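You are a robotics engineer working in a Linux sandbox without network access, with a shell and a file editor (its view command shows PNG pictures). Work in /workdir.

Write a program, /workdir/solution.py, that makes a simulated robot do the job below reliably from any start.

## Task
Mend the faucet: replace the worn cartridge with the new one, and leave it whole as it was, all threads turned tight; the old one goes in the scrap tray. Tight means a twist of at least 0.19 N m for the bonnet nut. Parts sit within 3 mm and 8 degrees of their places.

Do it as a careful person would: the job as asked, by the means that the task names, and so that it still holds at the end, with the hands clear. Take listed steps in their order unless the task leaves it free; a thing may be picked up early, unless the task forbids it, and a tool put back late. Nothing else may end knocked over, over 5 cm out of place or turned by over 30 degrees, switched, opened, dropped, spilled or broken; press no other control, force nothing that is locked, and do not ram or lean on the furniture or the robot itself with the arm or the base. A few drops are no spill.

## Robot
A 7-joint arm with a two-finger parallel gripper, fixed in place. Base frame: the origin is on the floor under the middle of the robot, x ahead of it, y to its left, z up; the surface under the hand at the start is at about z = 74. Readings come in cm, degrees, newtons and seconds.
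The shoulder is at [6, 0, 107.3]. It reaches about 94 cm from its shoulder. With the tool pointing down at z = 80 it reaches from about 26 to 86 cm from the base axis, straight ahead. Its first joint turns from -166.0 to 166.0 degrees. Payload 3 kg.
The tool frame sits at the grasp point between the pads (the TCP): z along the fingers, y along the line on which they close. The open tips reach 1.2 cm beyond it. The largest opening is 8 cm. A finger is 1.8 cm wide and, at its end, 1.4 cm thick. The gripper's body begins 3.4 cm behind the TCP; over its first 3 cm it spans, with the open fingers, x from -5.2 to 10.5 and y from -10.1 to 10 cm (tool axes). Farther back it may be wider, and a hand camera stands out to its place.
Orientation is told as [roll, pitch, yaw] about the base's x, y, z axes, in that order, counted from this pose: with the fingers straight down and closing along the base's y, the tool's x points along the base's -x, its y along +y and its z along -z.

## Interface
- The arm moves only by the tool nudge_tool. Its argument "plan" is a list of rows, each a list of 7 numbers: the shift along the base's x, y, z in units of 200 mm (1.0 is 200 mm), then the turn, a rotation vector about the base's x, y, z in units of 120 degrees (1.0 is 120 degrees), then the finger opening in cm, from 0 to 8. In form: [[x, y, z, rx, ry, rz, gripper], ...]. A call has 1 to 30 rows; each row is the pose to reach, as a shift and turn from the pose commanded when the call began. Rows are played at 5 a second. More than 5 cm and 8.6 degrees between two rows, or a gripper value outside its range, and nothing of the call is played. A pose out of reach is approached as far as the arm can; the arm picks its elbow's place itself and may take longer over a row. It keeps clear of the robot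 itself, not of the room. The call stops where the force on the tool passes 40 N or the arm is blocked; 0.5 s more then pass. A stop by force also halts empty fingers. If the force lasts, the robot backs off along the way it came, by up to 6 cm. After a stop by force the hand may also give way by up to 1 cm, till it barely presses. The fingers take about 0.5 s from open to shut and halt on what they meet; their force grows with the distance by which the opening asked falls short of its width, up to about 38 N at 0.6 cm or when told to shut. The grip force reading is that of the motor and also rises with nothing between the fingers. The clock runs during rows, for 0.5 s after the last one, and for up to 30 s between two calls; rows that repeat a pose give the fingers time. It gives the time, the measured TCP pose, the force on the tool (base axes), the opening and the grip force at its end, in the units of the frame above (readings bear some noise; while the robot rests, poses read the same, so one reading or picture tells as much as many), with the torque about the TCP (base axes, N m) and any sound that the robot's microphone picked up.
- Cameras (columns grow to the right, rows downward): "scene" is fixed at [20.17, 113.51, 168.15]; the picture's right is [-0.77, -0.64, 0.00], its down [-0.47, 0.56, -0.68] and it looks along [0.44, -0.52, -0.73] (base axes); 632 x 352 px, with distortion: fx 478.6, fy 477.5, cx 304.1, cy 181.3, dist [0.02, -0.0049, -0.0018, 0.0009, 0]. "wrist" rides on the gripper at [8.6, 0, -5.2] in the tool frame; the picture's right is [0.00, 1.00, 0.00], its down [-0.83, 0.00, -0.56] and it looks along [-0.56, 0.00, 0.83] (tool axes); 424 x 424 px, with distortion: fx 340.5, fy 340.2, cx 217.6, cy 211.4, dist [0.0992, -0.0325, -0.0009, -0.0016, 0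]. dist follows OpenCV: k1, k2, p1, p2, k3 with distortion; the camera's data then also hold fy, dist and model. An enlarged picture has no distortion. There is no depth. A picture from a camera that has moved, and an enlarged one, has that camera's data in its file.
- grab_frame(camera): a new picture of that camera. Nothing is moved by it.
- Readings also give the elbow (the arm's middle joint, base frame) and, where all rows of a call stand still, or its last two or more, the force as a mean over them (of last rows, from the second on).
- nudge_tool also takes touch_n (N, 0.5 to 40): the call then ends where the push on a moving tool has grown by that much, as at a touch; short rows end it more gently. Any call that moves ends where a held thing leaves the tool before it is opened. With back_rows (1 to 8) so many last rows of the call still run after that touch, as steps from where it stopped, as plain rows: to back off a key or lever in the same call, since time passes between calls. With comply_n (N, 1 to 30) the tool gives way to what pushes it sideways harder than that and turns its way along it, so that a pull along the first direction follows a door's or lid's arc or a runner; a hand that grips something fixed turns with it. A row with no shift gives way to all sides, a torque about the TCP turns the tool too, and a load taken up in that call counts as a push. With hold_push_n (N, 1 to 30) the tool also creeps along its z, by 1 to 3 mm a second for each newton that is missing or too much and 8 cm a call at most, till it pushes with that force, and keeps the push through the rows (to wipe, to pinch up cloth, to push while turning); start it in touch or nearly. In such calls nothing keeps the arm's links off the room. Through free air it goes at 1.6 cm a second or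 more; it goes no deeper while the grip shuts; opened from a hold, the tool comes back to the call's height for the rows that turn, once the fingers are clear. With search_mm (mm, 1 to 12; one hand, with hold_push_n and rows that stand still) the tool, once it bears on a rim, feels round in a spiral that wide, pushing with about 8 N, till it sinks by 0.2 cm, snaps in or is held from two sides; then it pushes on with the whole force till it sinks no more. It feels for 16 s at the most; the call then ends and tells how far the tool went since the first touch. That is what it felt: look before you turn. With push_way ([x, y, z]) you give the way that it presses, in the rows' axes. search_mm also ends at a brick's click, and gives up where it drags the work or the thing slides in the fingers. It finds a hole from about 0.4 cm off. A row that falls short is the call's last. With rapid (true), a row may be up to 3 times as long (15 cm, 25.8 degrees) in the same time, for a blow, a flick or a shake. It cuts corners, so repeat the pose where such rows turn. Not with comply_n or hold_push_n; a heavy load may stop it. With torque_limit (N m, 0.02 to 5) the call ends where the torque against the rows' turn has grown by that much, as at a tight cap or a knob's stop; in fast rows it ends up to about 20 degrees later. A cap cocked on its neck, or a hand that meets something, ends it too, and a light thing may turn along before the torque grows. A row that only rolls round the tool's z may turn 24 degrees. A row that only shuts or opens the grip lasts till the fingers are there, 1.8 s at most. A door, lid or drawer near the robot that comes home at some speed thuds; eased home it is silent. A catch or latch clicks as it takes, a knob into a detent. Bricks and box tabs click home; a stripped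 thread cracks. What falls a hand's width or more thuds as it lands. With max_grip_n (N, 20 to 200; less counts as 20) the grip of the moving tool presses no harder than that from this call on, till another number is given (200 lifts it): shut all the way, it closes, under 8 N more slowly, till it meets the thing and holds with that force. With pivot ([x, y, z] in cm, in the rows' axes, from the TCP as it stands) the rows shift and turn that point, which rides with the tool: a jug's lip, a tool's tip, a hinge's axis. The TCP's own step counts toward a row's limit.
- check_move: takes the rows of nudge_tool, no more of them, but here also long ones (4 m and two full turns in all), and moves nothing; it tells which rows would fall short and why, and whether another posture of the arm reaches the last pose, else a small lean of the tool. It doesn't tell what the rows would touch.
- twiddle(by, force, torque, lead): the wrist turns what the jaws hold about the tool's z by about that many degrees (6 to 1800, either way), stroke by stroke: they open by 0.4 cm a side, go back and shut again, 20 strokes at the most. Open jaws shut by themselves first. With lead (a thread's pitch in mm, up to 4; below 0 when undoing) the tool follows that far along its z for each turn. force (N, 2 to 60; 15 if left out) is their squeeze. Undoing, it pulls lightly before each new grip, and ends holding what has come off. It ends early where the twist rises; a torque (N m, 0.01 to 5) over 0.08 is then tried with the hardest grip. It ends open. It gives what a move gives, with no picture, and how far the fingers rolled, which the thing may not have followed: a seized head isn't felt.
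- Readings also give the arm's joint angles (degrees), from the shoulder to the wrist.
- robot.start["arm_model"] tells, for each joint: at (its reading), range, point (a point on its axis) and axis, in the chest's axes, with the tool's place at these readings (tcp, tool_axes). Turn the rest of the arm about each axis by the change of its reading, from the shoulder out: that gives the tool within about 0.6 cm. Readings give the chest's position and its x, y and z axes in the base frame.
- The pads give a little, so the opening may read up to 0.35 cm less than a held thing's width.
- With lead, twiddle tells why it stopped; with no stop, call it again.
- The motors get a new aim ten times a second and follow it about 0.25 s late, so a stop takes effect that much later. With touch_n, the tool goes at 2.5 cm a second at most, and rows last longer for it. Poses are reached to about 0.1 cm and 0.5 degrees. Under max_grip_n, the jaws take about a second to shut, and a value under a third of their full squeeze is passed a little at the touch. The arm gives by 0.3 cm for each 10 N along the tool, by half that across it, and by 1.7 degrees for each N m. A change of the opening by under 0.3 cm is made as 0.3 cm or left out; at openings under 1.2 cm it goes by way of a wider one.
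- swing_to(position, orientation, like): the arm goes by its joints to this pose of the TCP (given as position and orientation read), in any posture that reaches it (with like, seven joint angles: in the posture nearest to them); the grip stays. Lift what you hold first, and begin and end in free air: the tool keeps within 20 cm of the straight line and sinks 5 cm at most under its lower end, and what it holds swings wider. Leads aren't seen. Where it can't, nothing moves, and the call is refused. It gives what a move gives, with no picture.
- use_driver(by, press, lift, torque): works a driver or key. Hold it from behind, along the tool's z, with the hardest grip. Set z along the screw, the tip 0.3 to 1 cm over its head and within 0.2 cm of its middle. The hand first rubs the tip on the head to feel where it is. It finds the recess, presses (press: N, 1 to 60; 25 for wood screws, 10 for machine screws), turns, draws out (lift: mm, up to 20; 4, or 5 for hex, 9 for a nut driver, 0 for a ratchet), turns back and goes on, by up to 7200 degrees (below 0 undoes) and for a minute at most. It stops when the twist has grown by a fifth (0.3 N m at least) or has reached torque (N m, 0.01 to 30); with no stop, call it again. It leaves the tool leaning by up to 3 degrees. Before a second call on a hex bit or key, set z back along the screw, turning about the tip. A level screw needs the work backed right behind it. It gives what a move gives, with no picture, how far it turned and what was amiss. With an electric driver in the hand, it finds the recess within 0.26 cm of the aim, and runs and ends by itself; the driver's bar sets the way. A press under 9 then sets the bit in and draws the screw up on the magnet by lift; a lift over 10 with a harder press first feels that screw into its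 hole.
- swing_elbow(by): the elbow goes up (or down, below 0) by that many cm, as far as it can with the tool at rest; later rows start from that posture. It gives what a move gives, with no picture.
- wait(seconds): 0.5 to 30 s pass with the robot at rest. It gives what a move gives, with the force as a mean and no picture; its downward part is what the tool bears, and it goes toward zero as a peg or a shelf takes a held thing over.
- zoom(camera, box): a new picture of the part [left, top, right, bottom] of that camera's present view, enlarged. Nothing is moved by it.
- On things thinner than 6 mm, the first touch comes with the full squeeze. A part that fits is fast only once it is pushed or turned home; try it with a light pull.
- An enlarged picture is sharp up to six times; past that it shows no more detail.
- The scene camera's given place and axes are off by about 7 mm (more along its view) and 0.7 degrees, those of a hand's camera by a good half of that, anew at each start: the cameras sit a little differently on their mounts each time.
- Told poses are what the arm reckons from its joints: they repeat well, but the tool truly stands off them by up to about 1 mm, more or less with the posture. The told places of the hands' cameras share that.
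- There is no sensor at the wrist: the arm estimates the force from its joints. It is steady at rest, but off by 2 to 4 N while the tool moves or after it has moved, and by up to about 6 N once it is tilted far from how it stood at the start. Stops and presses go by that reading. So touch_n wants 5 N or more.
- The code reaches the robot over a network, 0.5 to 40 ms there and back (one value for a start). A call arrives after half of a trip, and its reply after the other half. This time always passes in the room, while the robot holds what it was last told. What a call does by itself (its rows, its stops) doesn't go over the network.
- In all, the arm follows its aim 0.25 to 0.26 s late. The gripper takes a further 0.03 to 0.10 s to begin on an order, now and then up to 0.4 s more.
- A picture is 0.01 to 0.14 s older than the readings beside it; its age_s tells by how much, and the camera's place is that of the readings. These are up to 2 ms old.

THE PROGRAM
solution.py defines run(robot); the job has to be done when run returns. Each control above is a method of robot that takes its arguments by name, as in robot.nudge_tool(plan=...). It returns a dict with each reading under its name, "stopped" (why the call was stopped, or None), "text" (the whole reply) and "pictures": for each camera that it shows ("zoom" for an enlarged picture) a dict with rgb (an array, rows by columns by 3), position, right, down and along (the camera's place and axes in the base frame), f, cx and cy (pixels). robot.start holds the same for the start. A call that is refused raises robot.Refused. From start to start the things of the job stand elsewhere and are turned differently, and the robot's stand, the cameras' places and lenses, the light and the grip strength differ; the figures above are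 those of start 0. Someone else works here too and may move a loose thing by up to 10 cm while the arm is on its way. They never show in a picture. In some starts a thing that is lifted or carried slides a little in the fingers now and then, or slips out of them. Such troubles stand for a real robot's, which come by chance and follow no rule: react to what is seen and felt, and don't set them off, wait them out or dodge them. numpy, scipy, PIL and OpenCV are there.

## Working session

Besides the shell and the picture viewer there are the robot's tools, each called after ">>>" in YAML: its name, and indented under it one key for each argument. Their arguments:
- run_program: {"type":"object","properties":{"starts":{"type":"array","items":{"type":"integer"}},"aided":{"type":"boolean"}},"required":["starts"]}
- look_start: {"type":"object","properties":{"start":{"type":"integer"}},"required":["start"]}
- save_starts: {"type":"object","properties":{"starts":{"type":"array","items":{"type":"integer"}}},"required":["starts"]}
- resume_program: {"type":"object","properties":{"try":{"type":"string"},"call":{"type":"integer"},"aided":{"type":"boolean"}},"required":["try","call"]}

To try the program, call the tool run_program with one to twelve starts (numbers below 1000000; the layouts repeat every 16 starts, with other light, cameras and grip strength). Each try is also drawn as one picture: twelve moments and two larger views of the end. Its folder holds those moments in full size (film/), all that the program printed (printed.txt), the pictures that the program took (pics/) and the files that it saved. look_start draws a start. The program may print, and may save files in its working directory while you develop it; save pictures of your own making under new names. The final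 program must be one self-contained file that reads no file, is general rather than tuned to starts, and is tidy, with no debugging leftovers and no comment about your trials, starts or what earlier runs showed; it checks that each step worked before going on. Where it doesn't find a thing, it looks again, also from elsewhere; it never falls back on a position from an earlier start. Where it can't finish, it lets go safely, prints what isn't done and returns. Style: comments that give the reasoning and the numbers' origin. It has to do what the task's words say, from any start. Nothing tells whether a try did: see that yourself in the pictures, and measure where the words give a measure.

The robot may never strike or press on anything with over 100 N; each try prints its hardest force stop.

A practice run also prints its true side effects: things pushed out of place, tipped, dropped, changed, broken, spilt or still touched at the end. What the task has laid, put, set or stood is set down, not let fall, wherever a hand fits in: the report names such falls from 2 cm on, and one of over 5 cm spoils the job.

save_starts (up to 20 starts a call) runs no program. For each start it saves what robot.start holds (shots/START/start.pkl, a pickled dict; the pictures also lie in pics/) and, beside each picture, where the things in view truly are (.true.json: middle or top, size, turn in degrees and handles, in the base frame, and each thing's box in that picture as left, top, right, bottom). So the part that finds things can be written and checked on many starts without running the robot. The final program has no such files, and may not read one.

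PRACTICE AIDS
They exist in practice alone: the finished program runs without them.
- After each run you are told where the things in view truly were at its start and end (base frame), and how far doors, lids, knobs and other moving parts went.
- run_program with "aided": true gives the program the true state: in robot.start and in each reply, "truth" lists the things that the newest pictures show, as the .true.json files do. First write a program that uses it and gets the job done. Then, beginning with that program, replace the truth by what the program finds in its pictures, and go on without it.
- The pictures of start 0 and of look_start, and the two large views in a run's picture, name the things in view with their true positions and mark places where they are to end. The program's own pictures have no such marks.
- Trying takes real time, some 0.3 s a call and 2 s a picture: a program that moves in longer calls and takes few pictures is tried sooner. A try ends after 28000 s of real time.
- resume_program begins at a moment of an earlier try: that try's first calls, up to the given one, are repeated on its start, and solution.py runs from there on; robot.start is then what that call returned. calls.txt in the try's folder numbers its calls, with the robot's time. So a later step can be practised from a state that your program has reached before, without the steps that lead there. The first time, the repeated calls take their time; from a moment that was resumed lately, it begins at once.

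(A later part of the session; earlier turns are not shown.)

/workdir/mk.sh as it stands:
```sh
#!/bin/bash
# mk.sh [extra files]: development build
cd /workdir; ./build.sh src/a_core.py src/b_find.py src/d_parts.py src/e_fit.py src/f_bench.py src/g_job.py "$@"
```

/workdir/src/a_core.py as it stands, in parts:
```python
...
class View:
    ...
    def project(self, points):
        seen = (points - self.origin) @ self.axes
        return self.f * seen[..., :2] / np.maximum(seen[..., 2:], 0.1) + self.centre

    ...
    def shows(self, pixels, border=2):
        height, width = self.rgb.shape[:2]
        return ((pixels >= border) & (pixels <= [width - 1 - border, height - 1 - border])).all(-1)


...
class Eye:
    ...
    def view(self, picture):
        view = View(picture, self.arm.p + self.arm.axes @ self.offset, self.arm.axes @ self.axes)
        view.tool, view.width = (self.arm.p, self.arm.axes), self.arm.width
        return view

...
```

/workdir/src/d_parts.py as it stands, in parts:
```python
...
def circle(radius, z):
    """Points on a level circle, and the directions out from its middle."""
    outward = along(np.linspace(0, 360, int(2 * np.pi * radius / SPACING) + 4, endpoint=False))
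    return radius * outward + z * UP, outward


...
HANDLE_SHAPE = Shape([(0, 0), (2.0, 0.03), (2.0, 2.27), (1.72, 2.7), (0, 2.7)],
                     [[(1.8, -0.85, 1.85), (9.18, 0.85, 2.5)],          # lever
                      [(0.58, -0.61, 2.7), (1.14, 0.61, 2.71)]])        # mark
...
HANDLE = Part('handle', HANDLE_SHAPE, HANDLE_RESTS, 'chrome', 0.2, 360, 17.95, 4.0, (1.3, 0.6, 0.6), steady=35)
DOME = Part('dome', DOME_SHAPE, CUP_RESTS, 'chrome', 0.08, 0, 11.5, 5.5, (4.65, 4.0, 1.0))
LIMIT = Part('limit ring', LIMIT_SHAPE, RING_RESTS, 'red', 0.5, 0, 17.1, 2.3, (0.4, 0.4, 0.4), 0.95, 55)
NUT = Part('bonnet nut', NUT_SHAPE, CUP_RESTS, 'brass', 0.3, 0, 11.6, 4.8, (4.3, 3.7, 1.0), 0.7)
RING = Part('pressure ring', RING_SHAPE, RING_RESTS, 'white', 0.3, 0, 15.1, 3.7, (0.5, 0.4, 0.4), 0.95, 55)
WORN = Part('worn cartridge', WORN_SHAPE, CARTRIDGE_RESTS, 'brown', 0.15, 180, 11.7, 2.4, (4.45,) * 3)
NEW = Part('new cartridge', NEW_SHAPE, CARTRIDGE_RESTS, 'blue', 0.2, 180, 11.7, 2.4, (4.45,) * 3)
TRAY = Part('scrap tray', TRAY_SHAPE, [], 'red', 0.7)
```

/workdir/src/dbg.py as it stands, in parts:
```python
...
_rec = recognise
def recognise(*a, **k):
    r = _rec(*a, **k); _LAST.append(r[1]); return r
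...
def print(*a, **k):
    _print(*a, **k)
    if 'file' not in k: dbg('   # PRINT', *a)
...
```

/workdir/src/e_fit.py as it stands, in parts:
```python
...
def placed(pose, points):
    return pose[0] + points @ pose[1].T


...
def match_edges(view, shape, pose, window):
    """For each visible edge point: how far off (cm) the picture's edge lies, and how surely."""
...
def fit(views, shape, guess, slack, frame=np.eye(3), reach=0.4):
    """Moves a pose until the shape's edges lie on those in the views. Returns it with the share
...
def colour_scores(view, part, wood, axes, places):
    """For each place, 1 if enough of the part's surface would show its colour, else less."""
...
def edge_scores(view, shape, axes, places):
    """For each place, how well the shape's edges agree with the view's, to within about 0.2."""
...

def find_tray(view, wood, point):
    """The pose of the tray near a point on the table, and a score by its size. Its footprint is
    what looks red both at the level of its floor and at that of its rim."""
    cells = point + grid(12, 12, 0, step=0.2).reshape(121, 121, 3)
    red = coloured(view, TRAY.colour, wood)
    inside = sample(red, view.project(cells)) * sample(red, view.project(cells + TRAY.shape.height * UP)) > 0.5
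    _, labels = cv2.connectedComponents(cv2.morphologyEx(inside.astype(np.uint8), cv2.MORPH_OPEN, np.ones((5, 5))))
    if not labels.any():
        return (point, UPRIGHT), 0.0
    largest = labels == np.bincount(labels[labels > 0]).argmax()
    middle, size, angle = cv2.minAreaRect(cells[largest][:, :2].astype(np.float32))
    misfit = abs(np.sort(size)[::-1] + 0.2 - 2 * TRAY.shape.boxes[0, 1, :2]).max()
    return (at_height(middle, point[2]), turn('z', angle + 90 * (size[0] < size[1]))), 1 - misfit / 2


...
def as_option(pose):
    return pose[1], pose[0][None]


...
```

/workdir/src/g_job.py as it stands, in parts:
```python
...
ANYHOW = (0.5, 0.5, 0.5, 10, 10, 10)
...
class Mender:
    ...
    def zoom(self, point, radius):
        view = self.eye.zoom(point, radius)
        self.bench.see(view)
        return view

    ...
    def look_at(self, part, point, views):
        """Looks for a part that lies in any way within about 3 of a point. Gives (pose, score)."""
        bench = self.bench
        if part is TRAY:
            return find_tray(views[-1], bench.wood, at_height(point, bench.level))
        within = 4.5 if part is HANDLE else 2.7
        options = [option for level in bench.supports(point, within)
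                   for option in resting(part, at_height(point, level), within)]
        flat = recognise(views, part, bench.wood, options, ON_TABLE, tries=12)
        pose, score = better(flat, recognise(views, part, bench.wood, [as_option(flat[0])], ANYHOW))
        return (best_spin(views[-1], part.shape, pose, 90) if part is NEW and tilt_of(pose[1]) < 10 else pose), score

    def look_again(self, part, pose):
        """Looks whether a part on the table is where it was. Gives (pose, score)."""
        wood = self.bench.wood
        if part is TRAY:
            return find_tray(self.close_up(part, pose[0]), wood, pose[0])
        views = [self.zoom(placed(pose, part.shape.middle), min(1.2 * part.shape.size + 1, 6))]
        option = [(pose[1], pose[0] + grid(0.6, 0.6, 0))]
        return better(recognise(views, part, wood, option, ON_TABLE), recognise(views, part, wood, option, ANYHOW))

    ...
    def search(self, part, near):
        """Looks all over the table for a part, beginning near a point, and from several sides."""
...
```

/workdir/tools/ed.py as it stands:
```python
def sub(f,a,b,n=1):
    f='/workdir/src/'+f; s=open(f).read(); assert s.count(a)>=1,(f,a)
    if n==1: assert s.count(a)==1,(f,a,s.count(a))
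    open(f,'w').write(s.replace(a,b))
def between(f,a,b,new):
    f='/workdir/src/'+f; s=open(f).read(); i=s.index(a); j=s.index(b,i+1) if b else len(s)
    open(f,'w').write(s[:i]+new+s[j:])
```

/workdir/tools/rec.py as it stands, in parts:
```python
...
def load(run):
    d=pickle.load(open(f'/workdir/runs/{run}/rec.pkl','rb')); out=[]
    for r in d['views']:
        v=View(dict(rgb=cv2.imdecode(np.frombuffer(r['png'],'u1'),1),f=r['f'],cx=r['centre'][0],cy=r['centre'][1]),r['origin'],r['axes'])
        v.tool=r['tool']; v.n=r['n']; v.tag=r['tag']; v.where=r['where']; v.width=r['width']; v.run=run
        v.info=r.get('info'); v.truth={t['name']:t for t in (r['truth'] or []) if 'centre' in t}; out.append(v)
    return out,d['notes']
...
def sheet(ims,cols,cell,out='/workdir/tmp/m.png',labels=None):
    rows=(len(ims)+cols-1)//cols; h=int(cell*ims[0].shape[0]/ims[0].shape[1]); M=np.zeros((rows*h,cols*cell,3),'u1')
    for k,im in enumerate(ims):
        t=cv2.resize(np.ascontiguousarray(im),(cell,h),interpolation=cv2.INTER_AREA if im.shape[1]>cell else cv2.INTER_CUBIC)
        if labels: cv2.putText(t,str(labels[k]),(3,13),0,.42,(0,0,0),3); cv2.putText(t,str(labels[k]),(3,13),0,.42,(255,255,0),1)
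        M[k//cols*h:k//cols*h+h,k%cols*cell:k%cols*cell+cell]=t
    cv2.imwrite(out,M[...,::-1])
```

View /workdir/tmp/m.png

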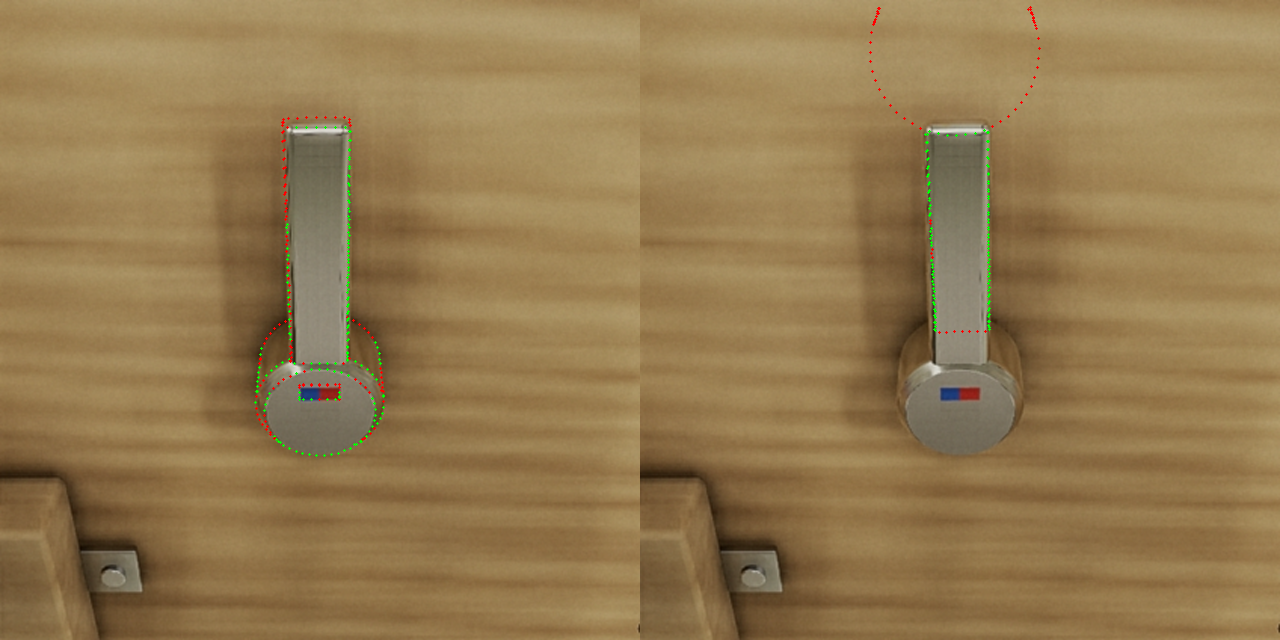

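```bash
cd /workdir && python3 - <<'E'
exec(open('/workdir/tools/ed.py').read())
between('e_fit.py','def recognise','def find_tray','''def recognise(views, part, wood, options, slack, frame=np.eye(3), tries=8, whole=False):
    """Tries the part at all options, which are (axes, places), fits the most promising ones and
    returns the best pose with its score from 0 to 1. With whole, all of it has to be in view."""
    def likelihood(axes, places):
        colour = np.mean([colour_scores(view, part, wood, axes, places) for view in views], 0)
        points = places[:, None] + part.shape.creases[0][::12] @ axes.T
        return colour * np.mean([view.shows(view.project(points)) for view in views], (0, 2)) ** 2 if whole else colour

    rough = []
    for axes, places in options:
        scores = sum(edge_scores(view, part.shape, axes, places) for view in views) * likelihood(axes, places)
        rough.append((scores.max(), (places[scores.argmax()], axes)))
    rough.sort(key=lambda entry: -entry[0])
    fits = []
    for _, guess in rough[:tries]:
        pose, found = fit(views, part.shape, guess, slack, frame, reach=0.25)
        fits.append((pose, found * likelihood(pose[1], pose[0][None])[0]))
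    return max(fits, key=lambda entry: entry[1])


''')
sub('g_job.py',"ON_TABLE, tries=12)","ON_TABLE, tries=12, whole=True)")
sub('g_job.py',"[as_option(flat[0])], ANYHOW))","[as_option(flat[0])], ANYHOW, whole=True))")
sub('g_job.py',"views = [self.zoom(placed(pose, part.shape.middle), min(1.2 * part.shape.size + 1, 6))]","views = [self.zoom(placed(pose, part.shape.bulk), part.shape.size + 1.5)]")
E
./mk.sh src/dbg.py; cat build.sh; cat > tools/summ.py <<'E'
import sys,glob,re,collections
import numpy as np
sc=collections.defaultdict(list)
for d in [p for pat in sys.argv[1:] for p in sorted(glob.glob('/workdir/runs/'+pat))]:
    L=open(d+'/log.txt').read().split('\n'); out=[]
    calls=[l for l in L if re.match(r'\d+ ',l)]
    for l in L:
        if l.startswith('   # PRINT'): out.append(l[11:].split('. Not done')[0])
        m=re.match(r'   # (look_again|look_on_post|measure_load) (.*?) (-?\d\.\d\d) at',l)
        if m: sc[m[1],m[2]].append(float(m[3]))
    n=lambda k:sum(k in l for l in calls)
    ins=[l for l in calls if 'rise<insert' in l]
    print(d.split('/')[-1],len(calls),'calls; search',n('search'),'catches',len(ins),'|',' | '.join(out), 'TRACEBACK' if any('Traceback' in l for l in L) else '')
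if '-q' not in sys.argv:
  for k in sorted(sc): print(k,len(sc[k]),np.sort(sc[k])[:5],np.median(sc[k]))
E
```

```text
built 1601 lines
#!/bin/bash
# build.sh files... -> solution.py
cd /workdir; cat "$@" > solution.py; python3 -m py_compile solution.py && echo built $(wc -l < solution.py) lines
```

>>> run_program:
  starts: [48,49,50,52,53,54,55,56,57,58,59,60]
  aided: true

```text
start 48: the program ran to its end; ended at 734 s after 426 calls; force stops 0; side effects: none; picture: runs/026_start48/film.png
truly, at the start (base frame, cm): new cartridge middle [73.1, 33.8, 78.1], turned 94.0 degrees; faucet handle middle [61.4, 50.0, 93.2], turned -90.0 degrees; trim dome middle [65.0, 50.0, 88.7], turned -90.0 degrees; scrap tray top [53.7, 34.6, 74.4], turned 100.0 degrees
truly, at the end (base frame, cm): faucet handle middle [61.4, 50.0, 93.3], turned -90.0 degrees; trim dome middle [65.0, 50.0, 88.8], turned -92.0 degrees; worn cartridge middle [53.8, 34.6, 78.5], turned -90.0 degrees; scrap tray top [53.7, 34.6, 74.4], turned 100.0 degrees; scrap tray middle [53.7, 34.6, 75.5], turned 100.0 degrees
the bonnet nut holds 0.82 N m
the faucet is mended

start 49: the program ran to its end; ended at 804 s after 454 calls; force stops 0; side effects: none; picture: runs/026_start49/film.png
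truly, at the start (base frame, cm): new cartridge middle [29.7, 50.8, 78.1], turned 50.0 degrees; faucet handle middle [20.0, 66.4, 93.2], turned 0.0 degrees; trim dome middle [20.0, 70.0, 88.7], turned 0.0 degrees; scrap tray top [35.9, 64.0, 74.4], turned -2.0 degrees
truly, at the end (base frame, cm): new cartridge middle [19.9, 70.0, 89.8], turned -2.0 degrees; limit ring middle [20.0, 70.0, 91.5], turned -24.0 degrees; faucet handle middle [22.6, 53.3, 75.3], turned 15.0 degrees; trim dome middle [20.0, 70.0, 88.7], turned -2.0 degrees; worn cartridge middle [36.0, 63.9, 78.5], turned 5.0 degrees; scrap tray top [35.9, 64.0, 74.4], turned -2.0 degrees
the bonnet nut slipped out of the fingers; trying again
the bonnet nut holds 0.45 N m
the limit ring slipped out of the fingers; trying again
the handle slipped out of the fingers; trying again
the hand cannot get at the handle. Not done: fit the handle; check the tray

start 50: the program ran to its end; ended at 921 s after 358 calls; force stops 0; side effects: none; picture: runs/026_start50/film.png
truly, at the start (base frame, cm): new cartridge middle [60.7, 14.9, 78.1], turned 143.0 degrees; faucet handle middle [61.4, 35.0, 93.2], turned -90.0 degrees; trim dome middle [65.0, 35.0, 88.7], turned -90.0 degrees; scrap tray top [66.0, 2.0, 74.4], turned -90.0 degrees
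truly, at the end (base frame, cm): new cartridge middle [60.7, 14.9, 78.1], turned 143.0 degrees; limit ring middle [65.0, 35.0, 91.5], turned -90.0 degrees; faucet handle middle [66.8, 82.1, 75.3], turned -37.0 degrees; trim dome middle [65.0, 35.0, 88.7], turned -90.0 degrees; worn cartridge middle [65.0, 35.0, 89.8], turned -90.0 degrees; scrap tray top [66.0, 2.0, 74.4], turned -90.0 degrees
the handle slipped out of the fingers; trying again
the handle was not found. Not done: take off the handle; take off the dome; take off the limit ring; take off the bonnet nut; take off the pressure ring; put the worn cartridge in the tray; fit the new cartridge; fit the pressure ring; fit the bonnet nut; fit the limit ring; fit the dome; fit the handle; check the tray

start 52: the program ran to its end; ended at 724 s after 419 calls; force stops 0; side effects: none; picture: runs/026_start52/film.png
truly, at the start (base frame, cm): new cartridge middle [75.0, 35.0, 78.1], turned 143.0 degrees; faucet handle middle [61.4, 45.0, 93.2], turned -90.0 degrees; trim dome middle [65.0, 45.0, 88.7], turned -90.0 degrees; scrap tray top [66.0, 12.0, 74.4], turned -90.0 degrees
truly, at the end (base frame, cm): faucet handle middle [61.4, 45.0, 93.3], turned -90.0 degrees; trim dome middle [65.0, 45.0, 88.7], turned -91.0 degrees; worn cartridge middle [66.0, 12.0, 78.5], turned -89.0 degrees; scrap tray top [66.0, 12.0, 74.4], turned -90.0 degrees
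the bonnet nut holds 0.46 N m
the faucet is mended

start 53: the program ran to its end; ended at 738 s after 425 calls; force stops 0; side effects: none; picture: runs/026_start53/film.png
truly, at the start (base frame, cm): new cartridge middle [18.8, 62.4, 78.1], turned -89.0 degrees; faucet handle middle [0.0, 66.4, 93.2], turned 0.0 degrees; trim dome middle [0.0, 70.0, 88.7], turned 0.0 degrees; scrap tray top [33.0, 71.0, 74.4], turned 0.0 degrees
truly, at the end (base frame, cm): faucet handle middle [0.0, 66.4, 93.3], turned 0.0 degrees; trim dome middle [0.0, 70.0, 88.7], turned 0.0 degrees; worn cartridge middle [33.1, 70.9, 78.5], turned 0.0 degrees; scrap tray top [33.0, 71.0, 74.4], turned 0.0 degrees
the bonnet nut holds 0.41 N m
the faucet is mended

start 54: the program ran to its end; ended at 709 s after 411 calls; force stops 0; side effects: none; picture: runs/026_start54/film.png
truly, at the start (base frame, cm): new cartridge middle [12.7, 78.9, 78.1], turned 106.0 degrees; faucet handle middle [0.0, 66.4, 93.2], turned 0.0 degrees; trim dome middle [0.0, 70.0, 88.7], turned 0.0 degrees; scrap tray top [33.0, 71.0, 74.4], turned 0.0 degrees
truly, at the end (base frame, cm): faucet handle middle [0.0, 66.4, 93.3], turned 1.0 degrees; trim dome middle [0.0, 70.0, 88.7], turned 2.0 degrees; worn cartridge middle [33.0, 71.0, 78.5], turned 0.0 degrees; scrap tray top [33.0, 71.0, 74.4], turned 0.0 degrees
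the bonnet nut holds 0.51 N m
the faucet is mended

start 55: the program ran to its end; ended at 758 s after 447 calls; force stops 0; side effects: none; picture: runs/026_start55/film.png
truly, at the start (base frame, cm): new cartridge middle [54.3, 23.0, 78.1], turned -60.0 degrees; faucet handle middle [61.4, 40.0, 93.2], turned -90.0 degrees; trim dome middle [65.0, 40.0, 88.7], turned -90.0 degrees; scrap tray top [66.0, 7.0, 74.4], turned -90.0 degrees
truly, at the end (base frame, cm): faucet handle middle [61.4, 40.1, 93.3], turned -90.0 degrees; trim dome middle [65.0, 40.0, 88.8], turned -88.0 degrees; worn cartridge middle [66.1, 7.0, 78.5], turned -91.0 degrees; scrap tray top [66.0, 7.0, 74.4], turned -90.0 degrees
the new cartridge slipped out of the fingers; trying again
the bonnet nut holds 0.38 N m
the faucet is mended

start 56: the program ran to its end; ended at 823 s after 458 calls; force stops 0; side effects: none; picture: runs/026_start56/film.png
truly, at the start (base frame, cm): new cartridge middle [61.1, 48.6, 78.1], turned -154.0 degrees; faucet handle middle [46.9, 54.0, 93.2], turned -45.0 degrees; trim dome middle [49.5, 56.6, 88.7], turned -45.0 degrees; scrap tray top [73.5, 33.9, 74.4], turned -45.0 degrees
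truly, at the end (base frame, cm): faucet handle middle [47.0, 54.0, 93.3], turned -45.0 degrees; trim dome middle [49.5, 56.6, 88.7], turned -32.0 degrees; worn cartridge middle [73.6, 34.1, 78.5], turned -45.0 degrees; scrap tray top [73.5, 33.9, 74.4], turned -45.0 degrees
the bonnet nut holds 0.61 N m
the faucet is mended

start 57: the program ran to its end; ended at 715 s after 419 calls; force stops 0; side effects: none; picture: runs/026_start57/film.png
truly, at the start (base frame, cm): new cartridge middle [68.5, 32.4, 78.1], turned 165.0 degrees; faucet handle middle [61.4, 45.0, 93.2], turned -90.0 degrees; trim dome middle [65.0, 45.0, 88.7], turned -90.0 degrees; scrap tray top [66.0, 12.0, 74.4], turned -90.0 degrees
truly, at the end (base frame, cm): faucet handle middle [61.4, 45.0, 93.3], turned -90.0 degrees; trim dome middle [65.0, 45.0, 88.7], turned -93.0 degrees; worn cartridge middle [66.0, 12.0, 78.5], turned -89.0 degrees; scrap tray top [66.0, 12.0, 74.4], turned -90.0 degrees
the bonnet nut slipped out of the fingers; trying again
the bonnet nut holds 0.31 N m
the arm was stopped on its way; trying again
the faucet is mended

start 58: the program ran to its end; ended at 1019 s after 665 calls; force stops 0; side effects: none; picture: runs/026_start58/film.png
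truly, at the start (base frame, cm): new cartridge middle [82.6, 31.4, 78.1], turned -119.0 degrees; faucet handle middle [66.4, 45.0, 93.2], turned -90.0 degrees; trim dome middle [70.0, 45.0, 88.7], turned -90.0 degrees; scrap tray top [71.0, 12.0, 74.4], turned -90.0 degrees
truly, at the end (base frame, cm): new cartridge middle [70.0, 45.0, 89.8], turned -92.0 degrees; limit ring middle [70.0, 45.0, 91.5], turned -117.0 degrees; faucet handle middle [58.3, 28.0, 75.3], turned -89.0 degrees; trim dome middle [70.0, 45.0, 88.8], turned -92.0 degrees; worn cartridge middle [71.1, 12.0, 78.5], turned -90.0 degrees; scrap tray top [71.0, 12.0, 74.4], turned -90.0 degrees
the bonnet nut slipped out of the fingers; trying again
the bonnet nut holds 0.46 N m
the handle slipped out of the fingers; trying again
the handle did not get to its place. Not done: fit the handle; check the tray

start 59: the program ran to its end; ended at 723 s after 420 calls; force stops 0; side effects: none; picture: runs/026_start59/film.png
truly, at the start (base frame, cm): new cartridge middle [58.2, 40.5, 78.1], turned 43.0 degrees; faucet handle middle [61.4, 45.0, 93.2], turned -90.0 degrees; trim dome middle [65.0, 45.0, 88.7], turned -90.0 degrees; scrap tray top [66.0, 12.0, 74.4], turned -90.0 degrees
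truly, at the end (base frame, cm): faucet handle middle [61.4, 45.0, 93.3], turned -90.0 degrees; trim dome middle [65.0, 45.0, 88.8], turned -89.0 degrees; worn cartridge middle [66.0, 12.0, 78.5], turned -90.0 degrees; scrap tray top [66.0, 12.0, 74.4], turned -90.0 degrees
the bonnet nut holds 0.40 N m
the faucet is mended

start 60: the program ran to its end; ended at 715 s after 423 calls; force stops 1, the hardest at 45 N; side effects: none; picture: runs/026_start60/film.png
truly, at the start (base frame, cm): new cartridge middle [74.6, 26.3, 78.1], turned 135.0 degrees; faucet handle middle [66.4, 40.0, 93.2], turned -90.0 degrees; trim dome middle [70.0, 40.0, 88.7], turned -90.0 degrees; scrap tray top [71.0, 7.0, 74.4], turned -90.0 degrees
truly, at the end (base frame, cm): faucet handle middle [66.4, 40.0, 93.3], turned -90.0 degrees; trim dome middle [70.0, 40.0, 88.7], turned -91.0 degrees; worn cartridge middle [71.0, 7.0, 78.5], turned -90.0 degrees; scrap tray top [71.0, 7.0, 74.4], turned -90.0 degrees
the bonnet nut holds 0.42 N m
the faucet is mended
```

```bash
cd /workdir && python3 tools/summ.py '026*'; cat > tools/lg.py <<'E'
import sys,re
run,pat=sys.argv[1:3]; before,after=int(sys.argv[3]),int(sys.argv[4]); only='-s' in sys.argv
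L=open(f'/workdir/runs/{run}/log.txt').read().split('\n')
if only: L=[l for l in L if l.startswith('   #')]
occ=[i for i,l in enumerate(L) if re.search(pat,l)]
k=int(sys.argv[5]) if len(sys.argv)>5 and sys.argv[5].lstrip('-').isdigit() else 0
i=occ[k]
for l in L[max(0,i-before):i+after]:
    l=re.sub(r'<(g|bring|real_run)\b','',l); l=re.sub(r'^(\d+ )(follow<|line<|grip<)+',r'\1',l); l=re.sub(r' e \[[^\]]*\]','',l); l=re.sub(r"zoom \{.*",'',l); l=l.replace(', ',' ').replace("'",'')
    print(l.strip()[:190])
E
python3 tools/lg.py 026_start50 'slipped' 16 14
```

```text
026_start48 426 calls; search 22 catches 0 | the bonnet nut holds 0.82 N m | the faucet is mended 
026_start49 454 calls; search 50 catches 0 | the bonnet nut slipped out of the fingers; trying again | the bonnet nut holds 0.45 N m | the limit ring slipped out of the fingers; trying again | the handle slipped out of the fingers; trying again | the hand cannot get at the handle 
026_start50 358 calls; search 300 catches 0 | the handle slipped out of the fingers; trying again | the handle was not found 
026_start52 419 calls; search 15 catches 0 | the bonnet nut holds 0.46 N m | the faucet is mended 
026_start53 425 calls; search 15 catches 0 | the bonnet nut holds 0.41 N m | the faucet is mended 
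026_start54 411 calls; search 15 catches 0 | the bonnet nut holds 0.51 N m | the faucet is mended 
026_start55 447 calls; search 23 catches 0 | the new cartridge slipped out of the fingers; trying again | the bonnet nut holds 0.38 N m | the faucet is mended 
026_start56 458 calls; search 15 catches 0 | the bonnet nut holds 0.61 N m | the faucet is mended 
026_start57 419 calls; search 15 catches 0 | the bonnet nut slipped out of the fingers; trying again | the bonnet nut holds 0.31 N m | the arm was stopped on its way; trying again | the faucet is mended 
026_start58 665 calls; search 32 catches 1 | the bonnet nut slipped out of the fingers; trying again | the bonnet nut holds 0.46 N m | the handle slipped out of the fingers; trying again | the handle did not get to its place 
026_start59 420 calls; search 15 catches 0 | the bonnet nut holds 0.40 N m | the faucet is mended 
026_start60 423 calls; search 15 catches 0 | the bonnet nut holds 0.42 N m | the faucet is mended 
('look_again', 'bonnet nut') 59 [0.   0.05 0.76 0.76 0.76] 0.83
('look_again', 'dome') 55 [0.63 0.63 0.65 0.65 0.65] 0.7
('look_again', 'handle') 100 [0.   0.25 0.55 0.55 0.55] 0.65
('look_again', 'limit ring') 59 [0.84 0.86 0.86 0.87 0.87] 0.9
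('look_again', 'new cartridge') 47 [0.69 0.73 0.73 0.74 0.74] 0.78
('look_again', 'pressure ring') 55 [0.79 0.8  0.81 0.81 0.81] 0.9
('look_again', 'scrap tray') 31 [-0.19  0.7   0.7   0.7   0.7 ] 0.8
('look_again', 'worn cartridge') 20 [0.69 0.69 0.7  0.71 0.71] 0.74
('look_on_post', 'bonnet nut') 33 [0.63 0.64 0.64 0.65 0.65] 0.67
('look_on_post', 'dome') 34 [0.6  0.62 0.62 0.63 0.63] 0.665
('look_on_post', 'handle') 22 [0.28 0.72 0.72 0.72 0.72] 0.745
('look_on_post', 'limit ring') 22 [0.69 0.7  0.7  0.71 0.71] 0.73
('look_on_post', 'new cartridge') 12 [0.12 0.74 0.75 0.75 0.76] 0.77
('look_on_post', 'pressure ring') 22 [0.5  0.51 0.51 0.52 0.54] 0.57
('look_on_post', 'worn cartridge') 11 [0.62 0.66 0.67 0.68 0.68] 0.69
('measure_load', 'bonnet nut') 43 [0.81 0.82 0.82 0.82 0.83] 0.85
('measure_load', 'dome') 44 [0.64 0.67 0.67 0.67 0.67] 0.72
('measure_load', 'handle') 75 [0.62 0.64 0.64 0.65 0.65] 0.71
('measure_load', 'limit ring') 44 [0.78 0.78 0.79 0.79 0.8 ] 0.84
('measure_load', 'new cartridge') 23 [0.76 0.77 0.78 0.78 0.78] 0.81
('measure_load', 'pressure ring') 45 [0.53 0.55 0.58 0.59 0.6 ] 0.68
('measure_load', 'worn cartridge') 22 [0.67 0.68 0.69 0.7  0.7 ] 0.73
59 travel<pick  t 79.5 p [65.09 34.96 100.51] o [0.2 -0.1 -0.1] F [0.7 -1.1 0.2] Tz -0.02 w 6.2 0.0
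60 feel_to<pick {touch_n: 7.0} t 82.0 p [65.12 34.96 96.71] o [0.2 -0.1 -0.1] F [0.8 -1.3 1.0] Tz 0.0 w 6.2 0.1
61 feel_to<pick {touch_n: 7.0} t 84.0 p [65.14 34.99 93.91] o [0.2 -0.1 -0.1] F [0.4 -0.8 0.6] Tz 0.08 w 6.2 0.1
62 pick {max_grip_n: 200} t 85.3 p [65.19 34.96 93.94] o [0.2 -0.1 -0.1] F [1.1 -0.7 0.1] Tz 0.03 w 4.0 42.1
T faucet handle [61.4 35.0 93.3] yaw -90.0 tilt 3
63 pick  t 87.0 p [65.15 34.97 95.45] o [0.2 -0.1 -0.1] F [1.6 -2.1 -0.6] Tz -0.07 w 4.0 41.9
T faucet handle [61.3 35.0 94.8] yaw -90.0 tilt 3
64 rise<pick  t 87.9 p [65.14 34.95 97.37] o [0.2 -0.1 -0.1] F [2.3 -0.4 -1.1] Tz -0.07 w 4.0 42.0
T faucet handle [61.3 35.0 96.7] yaw -90.0 tilt 3
65 zoom<measure_load<set_down<park
# measure_load handle 0.69 at [61.51 34.95 96.62] tilt 3.7 yaw 179.7 err [ 0.21 -0.05 -0.08] tilt 3 pinch [ 0.04 -0.02 -0.02] 0.68/0.69
# choose_placing handle [52.   52.01 74.02] tilt 0 hand yaw -0 tilt [0.6  3.56 0.  ]
66 travel<set_down<park  t 89.5 p [61.32 41.14 97.13] o [0.2 1.0 -0.3] F [1.1 -0.9 0.6] Tz -0.05 w 0.0 32.4 STOP stopped in row 5: the held thing left the tool; the commanded pose is now t h
T faucet handle [66.3 81.3 76.0] yaw -23.0 tilt 159
67 check<travel<set_down<park {seconds: 1.0} t 91.0 p [61.29 41.18 97.15] o [0.4 1.0 -0.2] e  F [1.1 -0.9 0.5] Tz -0.02 w 0.0 32.9
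T faucet handle [66.8 82.1 75.3] yaw -37.0 tilt 180
# PRINT the handle slipped out of the fingers; trying again
68 back_off  t 92.4 p [61.29 41.18 97.15] o [0.4 1.0 -0.2] F [1.3 -0.9 0.4] Tz -0.02 w 2.2 0.0
69 back_off  t 93.9 p [61.32 41.17 101.18] o [0.4 1.0 -0.2] F [0.2 -1.1 0.0] Tz -0.03 w 2.2 0.0
70 travel<look_on_post<locate  t 95.8 p [65.04 34.98 104.09] o [-0.1 0.0 -0.1] F [0.7 -0.8 -0.3] Tz -0.01 w 2.2 0.0
71 zoom<zoom<look_on_post<locate
T limit ring [65.0 35.0 91.5] yaw -90.0 tilt 0
T bonnet nut [65.0 35.0 88.0] yaw -90.0 tilt 0
T worn cartridge [65.0 35.0 89.8] yaw -90.0 tilt 0
# look_on_post handle 0.28 at [64.13 38.28 92.57] tilt 34.0 yaw 76.7 err [ -2.67 -43.82  17.27] tilt 180
72 travel<face<search<locate  t 100.8 p [60.74 34.82 96.54] o [-0.1 0.0 -0.1] F [1.1 -1.3 -0.5] Tz 0.1 w 8.0 0.1
73 look<search<locate grab_frame {camera: wrist}
74 zoom<zoom<close_up<search<locate
# look_at handle 0.36 at [68.13 35.46 78.43] tilt 178.9 yaw -0.3 err [  1.33 -46.64   3.13] tilt 180
75 zoom<zoom<close_up<search<locate
```

View /workdir/runs/026_start50/film.png

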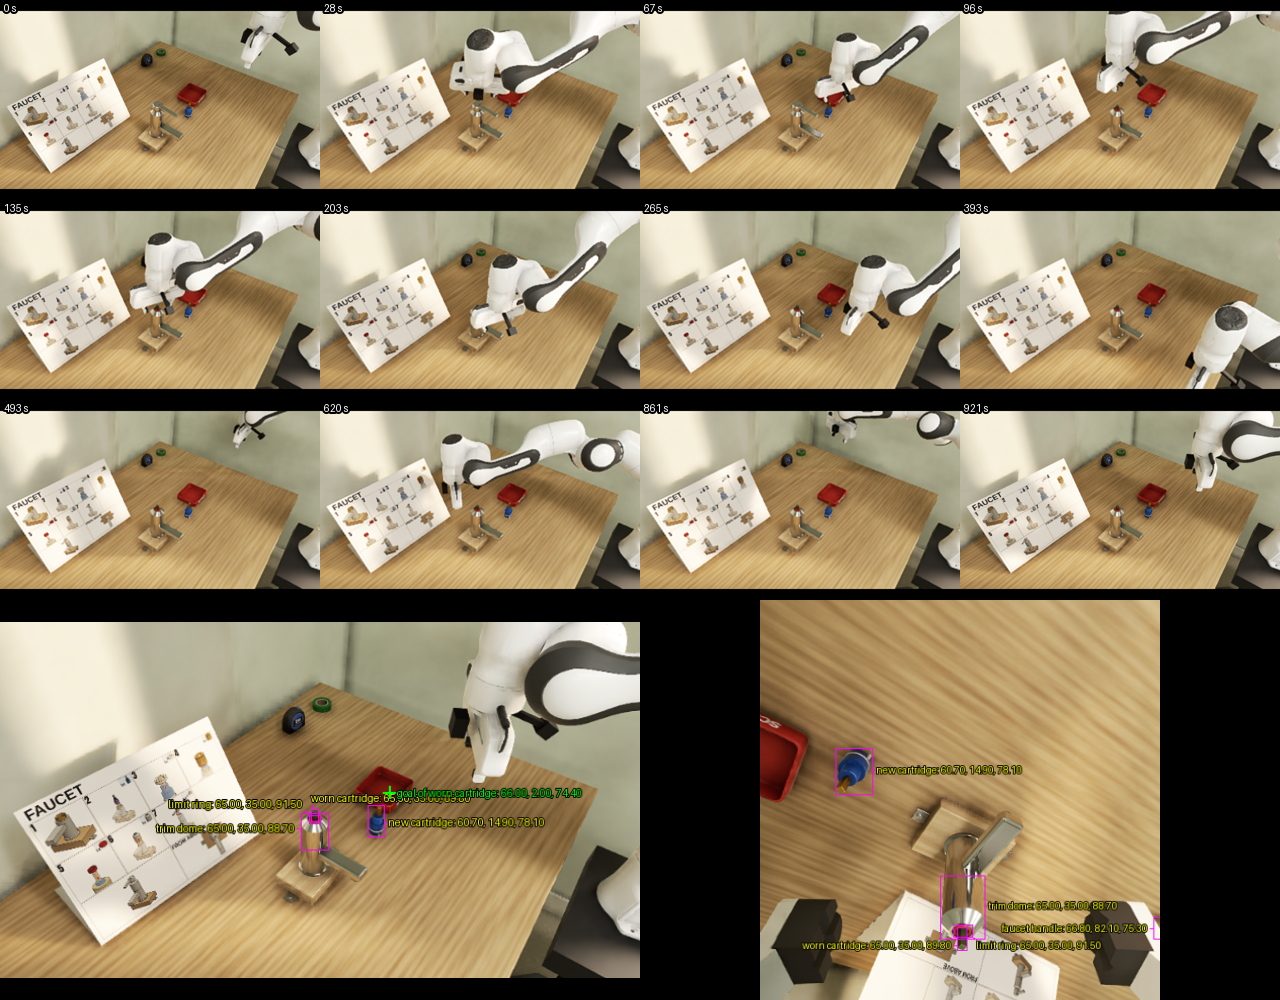

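```bash
cd /workdir && cat > tools/slips.py <<'E'
import sys,glob,re
for d in [p for pat in sys.argv[1:] for p in sorted(glob.glob('/workdir/runs/'+pat))]:
    L=open(d+'/log.txt').read().split('\n')
    for i,l in enumerate(L):
        m=re.search(r'PRINT the (.*) slipped out',l)
        if m:
            name=m[1]; j=max(k for k in range(i) if re.match(r'\d+ ',L[k]) and ' p [' in L[k] and 'check<' not in L[k])
            T=[x for x in L[j:i+60] if re.match(r'\s+T .*'+name,x)]
            print(d[-11:],name,re.sub(r'<(g|bring)\b','',L[j].split()[1])[-32:],re.search(r'p \[[^\]]*\]',L[j])[0],'->',re.sub(r'.*\[','[',T[min(1,len(T)-1)]) if T else '')
E
python3 tools/slips.py '026*'; python3 tools/lg.py 026_start49 'handle slipped' 4 22 -s;  python3 tools/lg.py 026_start58 'handle slipped' 4 34 -s
```

```text
026_start49 bonnet nut follow<travel<set_down<park p [-7.89, 51.96, 88.99] -> [-12.5, 57.5, 76.4] yaw -28.0 tilt 0
026_start49 limit ring follow<line<pick p [11.95, 43.93, 81.13] -> [11.9, 43.9, 74.4] yaw -24.0 tilt 0
026_start49 handle follow<travel<insert p [7.39, 62.67, 91.95] -> [22.6, 53.3, 75.3] yaw 15.0 tilt 0
026_start50 handle follow<travel<set_down<park p [61.32, 41.14, 97.13] -> [66.8, 82.1, 75.3] yaw -37.0 tilt 180
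026_start55 new cartridge follow<travel<insert p [61.37, 32.9, 93.22] -> [60.3, 31.2, 84.1] yaw -72.0 tilt 0
026_start57 bonnet nut follow<travel<set_down<park p [50.0, 15.93, 88.92] -> [49.4, 15.6, 76.4] yaw -174.0 tilt 0
026_start58 bonnet nut follow<travel<insert p [40.72, 50.24, 89.02] -> [36.9, 51.7, 82.4] yaw -160.0 tilt 0
026_start58 handle follow<line<pick p [61.87, 27.97, 81.84] -> [58.2, 27.9, 81.4] yaw -90.0 tilt 0
# look_again handle 0.65 at [ 4.03 56.27 75.39] tilt 0.9 yaw -90.3 err [0.03 0.07 0.09] tilt 0
# look_again handle 0.68 at [ 4.02 56.34 75.33] tilt 0.1 yaw -90.1 err [0.02 0.14 0.03] tilt 0
# look_again handle 0.69 at [ 4.01 56.39 75.29] tilt 0.9 yaw -90.2 err [ 0.01  0.19 -0.01] tilt 0
# measure_load handle 0.64 at [ 4.07 56.42 81.26] tilt 1.4 yaw -90.4 err [ 0.07  0.22 -0.04] tilt 1 pinch [-0.05 -0.01  0.03] 0.64/0.64
# PRINT the handle slipped out of the fingers; trying again
# look_again handle 0.00 at [10.38 62.25 75.39] tilt 0.1 yaw 0.8 err [-12.22   8.95   0.09] tilt 0
# look_at handle 0.29 at [21.83 60.45 75.34] tilt 0.6 yaw 87.5 err [-0.77  7.15  0.04] tilt 0
# look_at handle 0.14 at [11.83 68.   75.59] tilt 89.5 yaw 84.6 err [-10.77  14.7    0.29] tilt 0
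# look_at handle 0.30 at [22.19 68.1  75.99] tilt 90.1 yaw -86.0 err [-0.41 14.8   0.69] tilt 0
# look_at handle 0.28 at [22.6  68.63 75.31] tilt 91.6 yaw -83.1 err [ 0.   15.33  0.01] tilt 0
# look_at handle 0.30 at [18.08 56.78 75.37] tilt 0.2 yaw -178.4 err [-4.52  3.48  0.07] tilt 0
# look_at handle 0.14 at [-13.55  83.31  75.38] tilt 179.9 yaw -1.3 err [-36.15  30.01   0.08] tilt 0
# look_at handle 0.31 at [18.47 71.3  78.38] tilt 179.7 yaw 119.6 err [-4.13 18.    3.08] tilt 0
# look_at handle 0.30 at [18.47 71.26 78.39] tilt 179.5 yaw 119.5 err [-4.13 17.96  3.09] tilt 0
# look_at handle 0.00 at [11.03 73.52 78.39] tilt 180.0 yaw 166.2 err [-11.57  20.22   3.09] tilt 0
# look_at handle 0.28 at [12.83 88.26 75.37] tilt 178.9 yaw -168.7 err [-9.77 34.96  0.07] tilt 0
# look_at handle 0.31 at [-8.8  78.83 75.61] tilt 89.2 yaw 178.8 err [-31.4   25.53   0.31] tilt 0
# look_at handle 0.44 at [22.63 53.53 75.14] tilt 0.2 yaw -76.0 err [ 0.03  0.23 -0.16] tilt 0
# look_at handle 0.50 at [18.09 74.   75.6 ] tilt 89.4 yaw 89.6 err [-4.51 20.7   0.3 ] tilt 0
# look_at handle 0.53 at [22.58 53.4  75.38] tilt 0.5 yaw -76.1 err [-0.02  0.1   0.08] tilt 0
# look_at handle 0.52 at [18.06 74.8  76.63] tilt 88.3 yaw -89.8 err [-4.54 21.5   1.33] tilt 0
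# look_at handle 0.53 at [22.57 53.43 75.33] tilt 0.6 yaw -75.6 err [-0.03  0.13  0.03] tilt 0
# PRINT the hand cannot get at the handle. Not done: fit the handle; check the tray
# choose_grasp handle [61.79 27.99 75.85] yaw -0 tilt [0. 0. 0.]
# look_again handle 0.60 at [58.21 28.   75.32] tilt 1.0 yaw 179.8 err [ 0.01 -0.    0.02] tilt 0
# look_again handle 0.67 at [58.23 28.   75.28] tilt 0.2 yaw 179.6 err [ 0.03  0.   -0.02] tilt 0
# look_again handle 0.70 at [58.32 28.03 75.23] tilt 0.5 yaw 179.7 err [ 0.12  0.03 -0.07] tilt 0
# PRINT the handle slipped out of the fingers; trying again
# look_again handle 0.25 at [65.5  27.92 75.34] tilt 0.1 yaw -0.2 err [7.2  0.02 0.04] tilt 0
# look_at handle 0.43 at [58.3  27.92 75.39] tilt 0.9 yaw -179.7 err [0.   0.02 0.09] tilt 0
# look_at handle 0.21 at [73.08 44.62 78.37] tilt 179.9 yaw 16.0 err [14.78 16.72  3.07] tilt 0
# look_at handle 0.22 at [76.37  9.77 75.77] tilt 179.7 yaw -16.0 err [ 18.07 -18.13   0.47] tilt 0
# look_at handle 0.45 at [58.28 27.94 75.39] tilt 1.0 yaw 179.6 err [-0.02  0.04  0.09] tilt 0
# choose_grasp handle [61.88 27.92 75.87] yaw -0 tilt [ 0.  0. -0.]
# look_again handle 0.59 at [58.32 27.91 75.34] tilt 0.6 yaw -180.0 err [0.02 0.01 0.04] tilt 0
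# look_again handle 0.66 at [58.37 27.9  75.3 ] tilt 0.1 yaw -180.0 err [ 0.07  0.   -0.  ] tilt 0
# look_again handle 0.70 at [58.42 27.91 75.25] tilt 0.5 yaw -179.8 err [ 0.12  0.01 -0.05] tilt 0
# measure_load handle 0.72 at [58.44 27.91 81.28] tilt 0.5 yaw 180.0 err [ 0.24  0.01 -0.12] tilt 0 pinch [-0.09  0.01 -0.01] 0.72/0.72
# measure_load handle 0.72 at [58.45 27.91 81.27] tilt 0.6 yaw 180.0 err [ 0.25  0.01 -0.13] tilt 0 pinch [-0.11  0.01 -0.  ] 0.72/0.72
# choose_placing handle [62.01 28.01 74.01] tilt 0 hand yaw 0 tilt [-0.03  0.55  0.  ]
# measure_load handle 0.73 at [58.38 28.   85.32] tilt 0.3 yaw -179.6 err [ 0.18 -0.   -0.08] tilt 0 pinch [-0.1  0.   0. ] 0.73/0.73
# choose_placing handle [62.01 28.01 74.01] tilt 0 hand yaw 0 tilt [0.1  0.34 0.  ]
# look_again handle 0.56 at [58.29 28.06 75.3 ] tilt 0.6 yaw -179.7 err [ 0.09  0.06 -0.  ] tilt 0
# choose_grasp handle [61.89 28.07 75.81] yaw 0 tilt [0. 0. 0.]
# look_again handle 0.60 at [58.31 28.06 75.29] tilt 0.9 yaw -179.8 err [ 0.11  0.06 -0.01] tilt 0
# look_again handle 0.68 at [58.37 28.04 75.28] tilt 0.1 yaw -180.0 err [ 0.17  0.04 -0.02] tilt 0
# look_again handle 0.70 at [58.4  28.06 75.27] tilt 0.3 yaw -179.9 err [ 0.2   0.06 -0.03] tilt 0
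# measure_load handle 0.72 at [58.43 27.99 81.24] tilt 0.5 yaw -179.6 err [ 0.23 -0.01 -0.06] tilt 0 pinch [-0.08  0.01  0.01] 0.72/0.71
# measure_load handle 0.71 at [58.44 27.99 81.23] tilt 0.6 yaw -179.6 err [ 0.24 -0.01 -0.07] tilt 0 pinch [-0.09  0.01  0.02] 0.71/0.71
# choose_placing handle [62.01 28.01 74.01] tilt 0 hand yaw 0 tilt [-0.12  0.45  0.  ]
# measure_load handle 0.72 at [58.39 28.02 85.39] tilt 0.3 yaw 179.8 err [ 0.19  0.02 -0.11] tilt 0 pinch [-0.09  0.    0.03] 0.72/0.72
# choose_placing handle [62.01 28.01 74.01] tilt 0 hand yaw 0 tilt [0.08 0.22 0.  ]
# look_again handle 0.55 at [58.27 28.02 75.33] tilt 0.9 yaw 179.7 err [0.07 0.02 0.03] tilt 0
# choose_grasp handle [61.87 28.   75.83] yaw -0 tilt [0. 0. 0.]
# look_again handle 0.61 at [58.28 28.03 75.3 ] tilt 0.8 yaw 179.6 err [ 0.08  0.03 -0.  ] tilt 0
# look_again handle 0.66 at [58.35 28.04 75.27] tilt 0.1 yaw 179.4 err [ 0.15  0.04 -0.03] tilt 0
# look_again handle 0.69 at [58.44 28.05 75.26] tilt 0.5 yaw 179.5 err [ 0.24  0.05 -0.04] tilt 0
# measure_load handle 0.73 at [58.42 27.96 81.27] tilt 0.5 yaw 179.6 err [ 0.22 -0.04 -0.13] tilt 0 pinch [-0.07  0.01 -0.04] 0.73/0.72
# measure_load handle 0.73 at [58.44 27.96 81.25] tilt 0.6 yaw 179.6 err [ 0.24 -0.04 -0.15] tilt 0 pinch [-0.09  0.   -0.03] 0.73/0.72
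# choose_placing handle [62.01 28.01 74.01] tilt 0 hand yaw 0 tilt [0.14 0.48 0.  ]
# measure_load handle 0.73 at [58.37 28.03 85.36] tilt 0.3 yaw 179.5 err [ 0.17  0.03 -0.14] tilt 1 pinch [-0.08  0.   -0.03] 0.73/0.73
```

```bash
cd /workdir && cat >> tools/rec.py <<'E'
def draw(v,shape,pose,S=420):
    k=S/v.rgb.shape[1]; im=cv2.resize(v.rgb,None,fx=k,fy=k,interpolation=cv2.INTER_CUBIC)
    pts,nr,off,sure=match_edges(v,shape,pose,0.05)
    for p,s in zip(v.project(placed(pose,pts)),sure): cv2.circle(im,tuple(((p+.5)*k-.5).round().astype(int).tolist()),1,(0,255,0) if s>.5 else (255,0,0),-1)
    return im
PT={p.name:p for p in (HANDLE,DOME,LIMIT,NUT,RING,WORN,NEW,TRAY)}
E
cat > tmp/a5.py <<'E'
exec(open('/workdir/tools/rec.py').read())
ims=[];lab=[]
for run in ('026_start49','026_start50','026_start58'):
    V,N=load(run)
    H=[v for v in V if v.info and v.info[0]=='handle' and v.tag.startswith('look_at')]
    H=sorted(H,key=lambda v:-v.info[2])[:{'9':5,'0':5,'8':2}[run[-1]]]
    for v in H: ims.append(draw(v,HANDLE_SHAPE,v.info[1],330)); lab.append('%s %d %.2f'%(run[-2:],v.n,v.info[2]))
sheet(ims,4,330,labels=lab)
E
python3 tmp/a5.py
```

```text
(no output)
```

View /workdir/tmp/m.png

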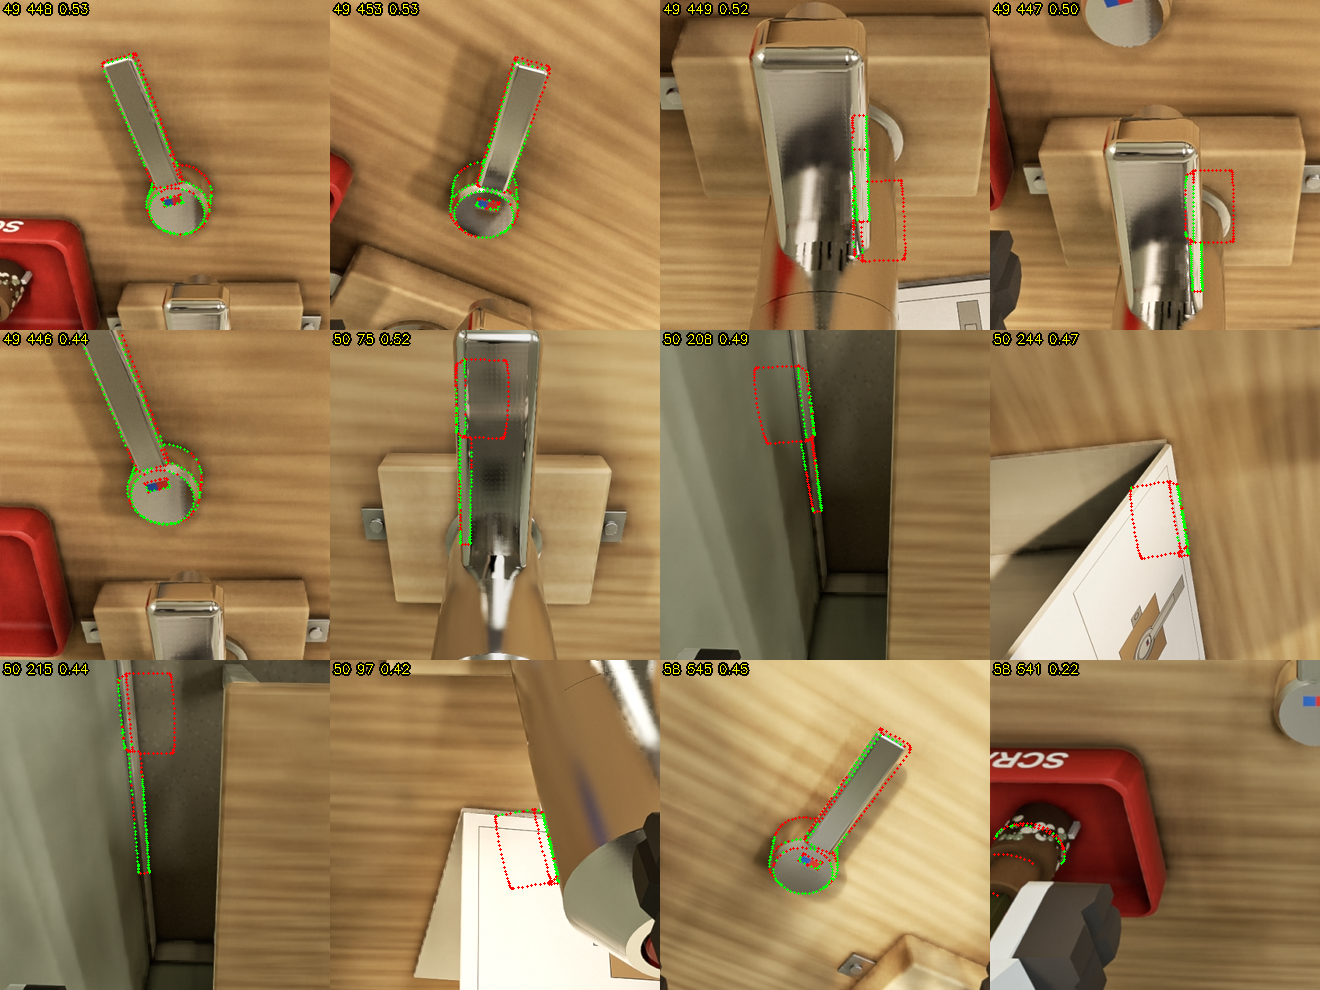

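```bash
cd /workdir && cat > tmp/a6.py <<'E'
exec(open('/workdir/tools/rec.py').read())
ims=[];lab=[]
for run,ns in (('026_start49',(448,452,453)),('026_start58',(544,545))):
    V,N=load(run)
    H=[v for v in V if v.info and v.info[0]=='handle' and v.tag.startswith('look_a')]
    if run[-1]=='9':
        pose=H[-1].info[1]; vs=[v for v in V if v.n in (451,453)]
        print([ (v.n,v.tag) for v in V[-8:]])
        for v in vs: ims.append(draw(v,HANDLE_SHAPE,pose,1100)[120:920,250:850])
    else:
        v=[v for v in V if v.n==545][0]; ims.append(draw(v,HANDLE_SHAPE,v.info[1],1100)[120:920,280:880])
sheet(ims,3,520)
E
python3 tmp/a6.py
```

```text
[(443, 'look_at:handle'), (445, 'look_at:handle'), (446, 'look_at:handle'), (447, 'look_at:handle'), (448, 'look_at:handle'), (449, 'look_at:handle'), (451, 'look_at:handle'), (453, 'look_at:handle')]
```

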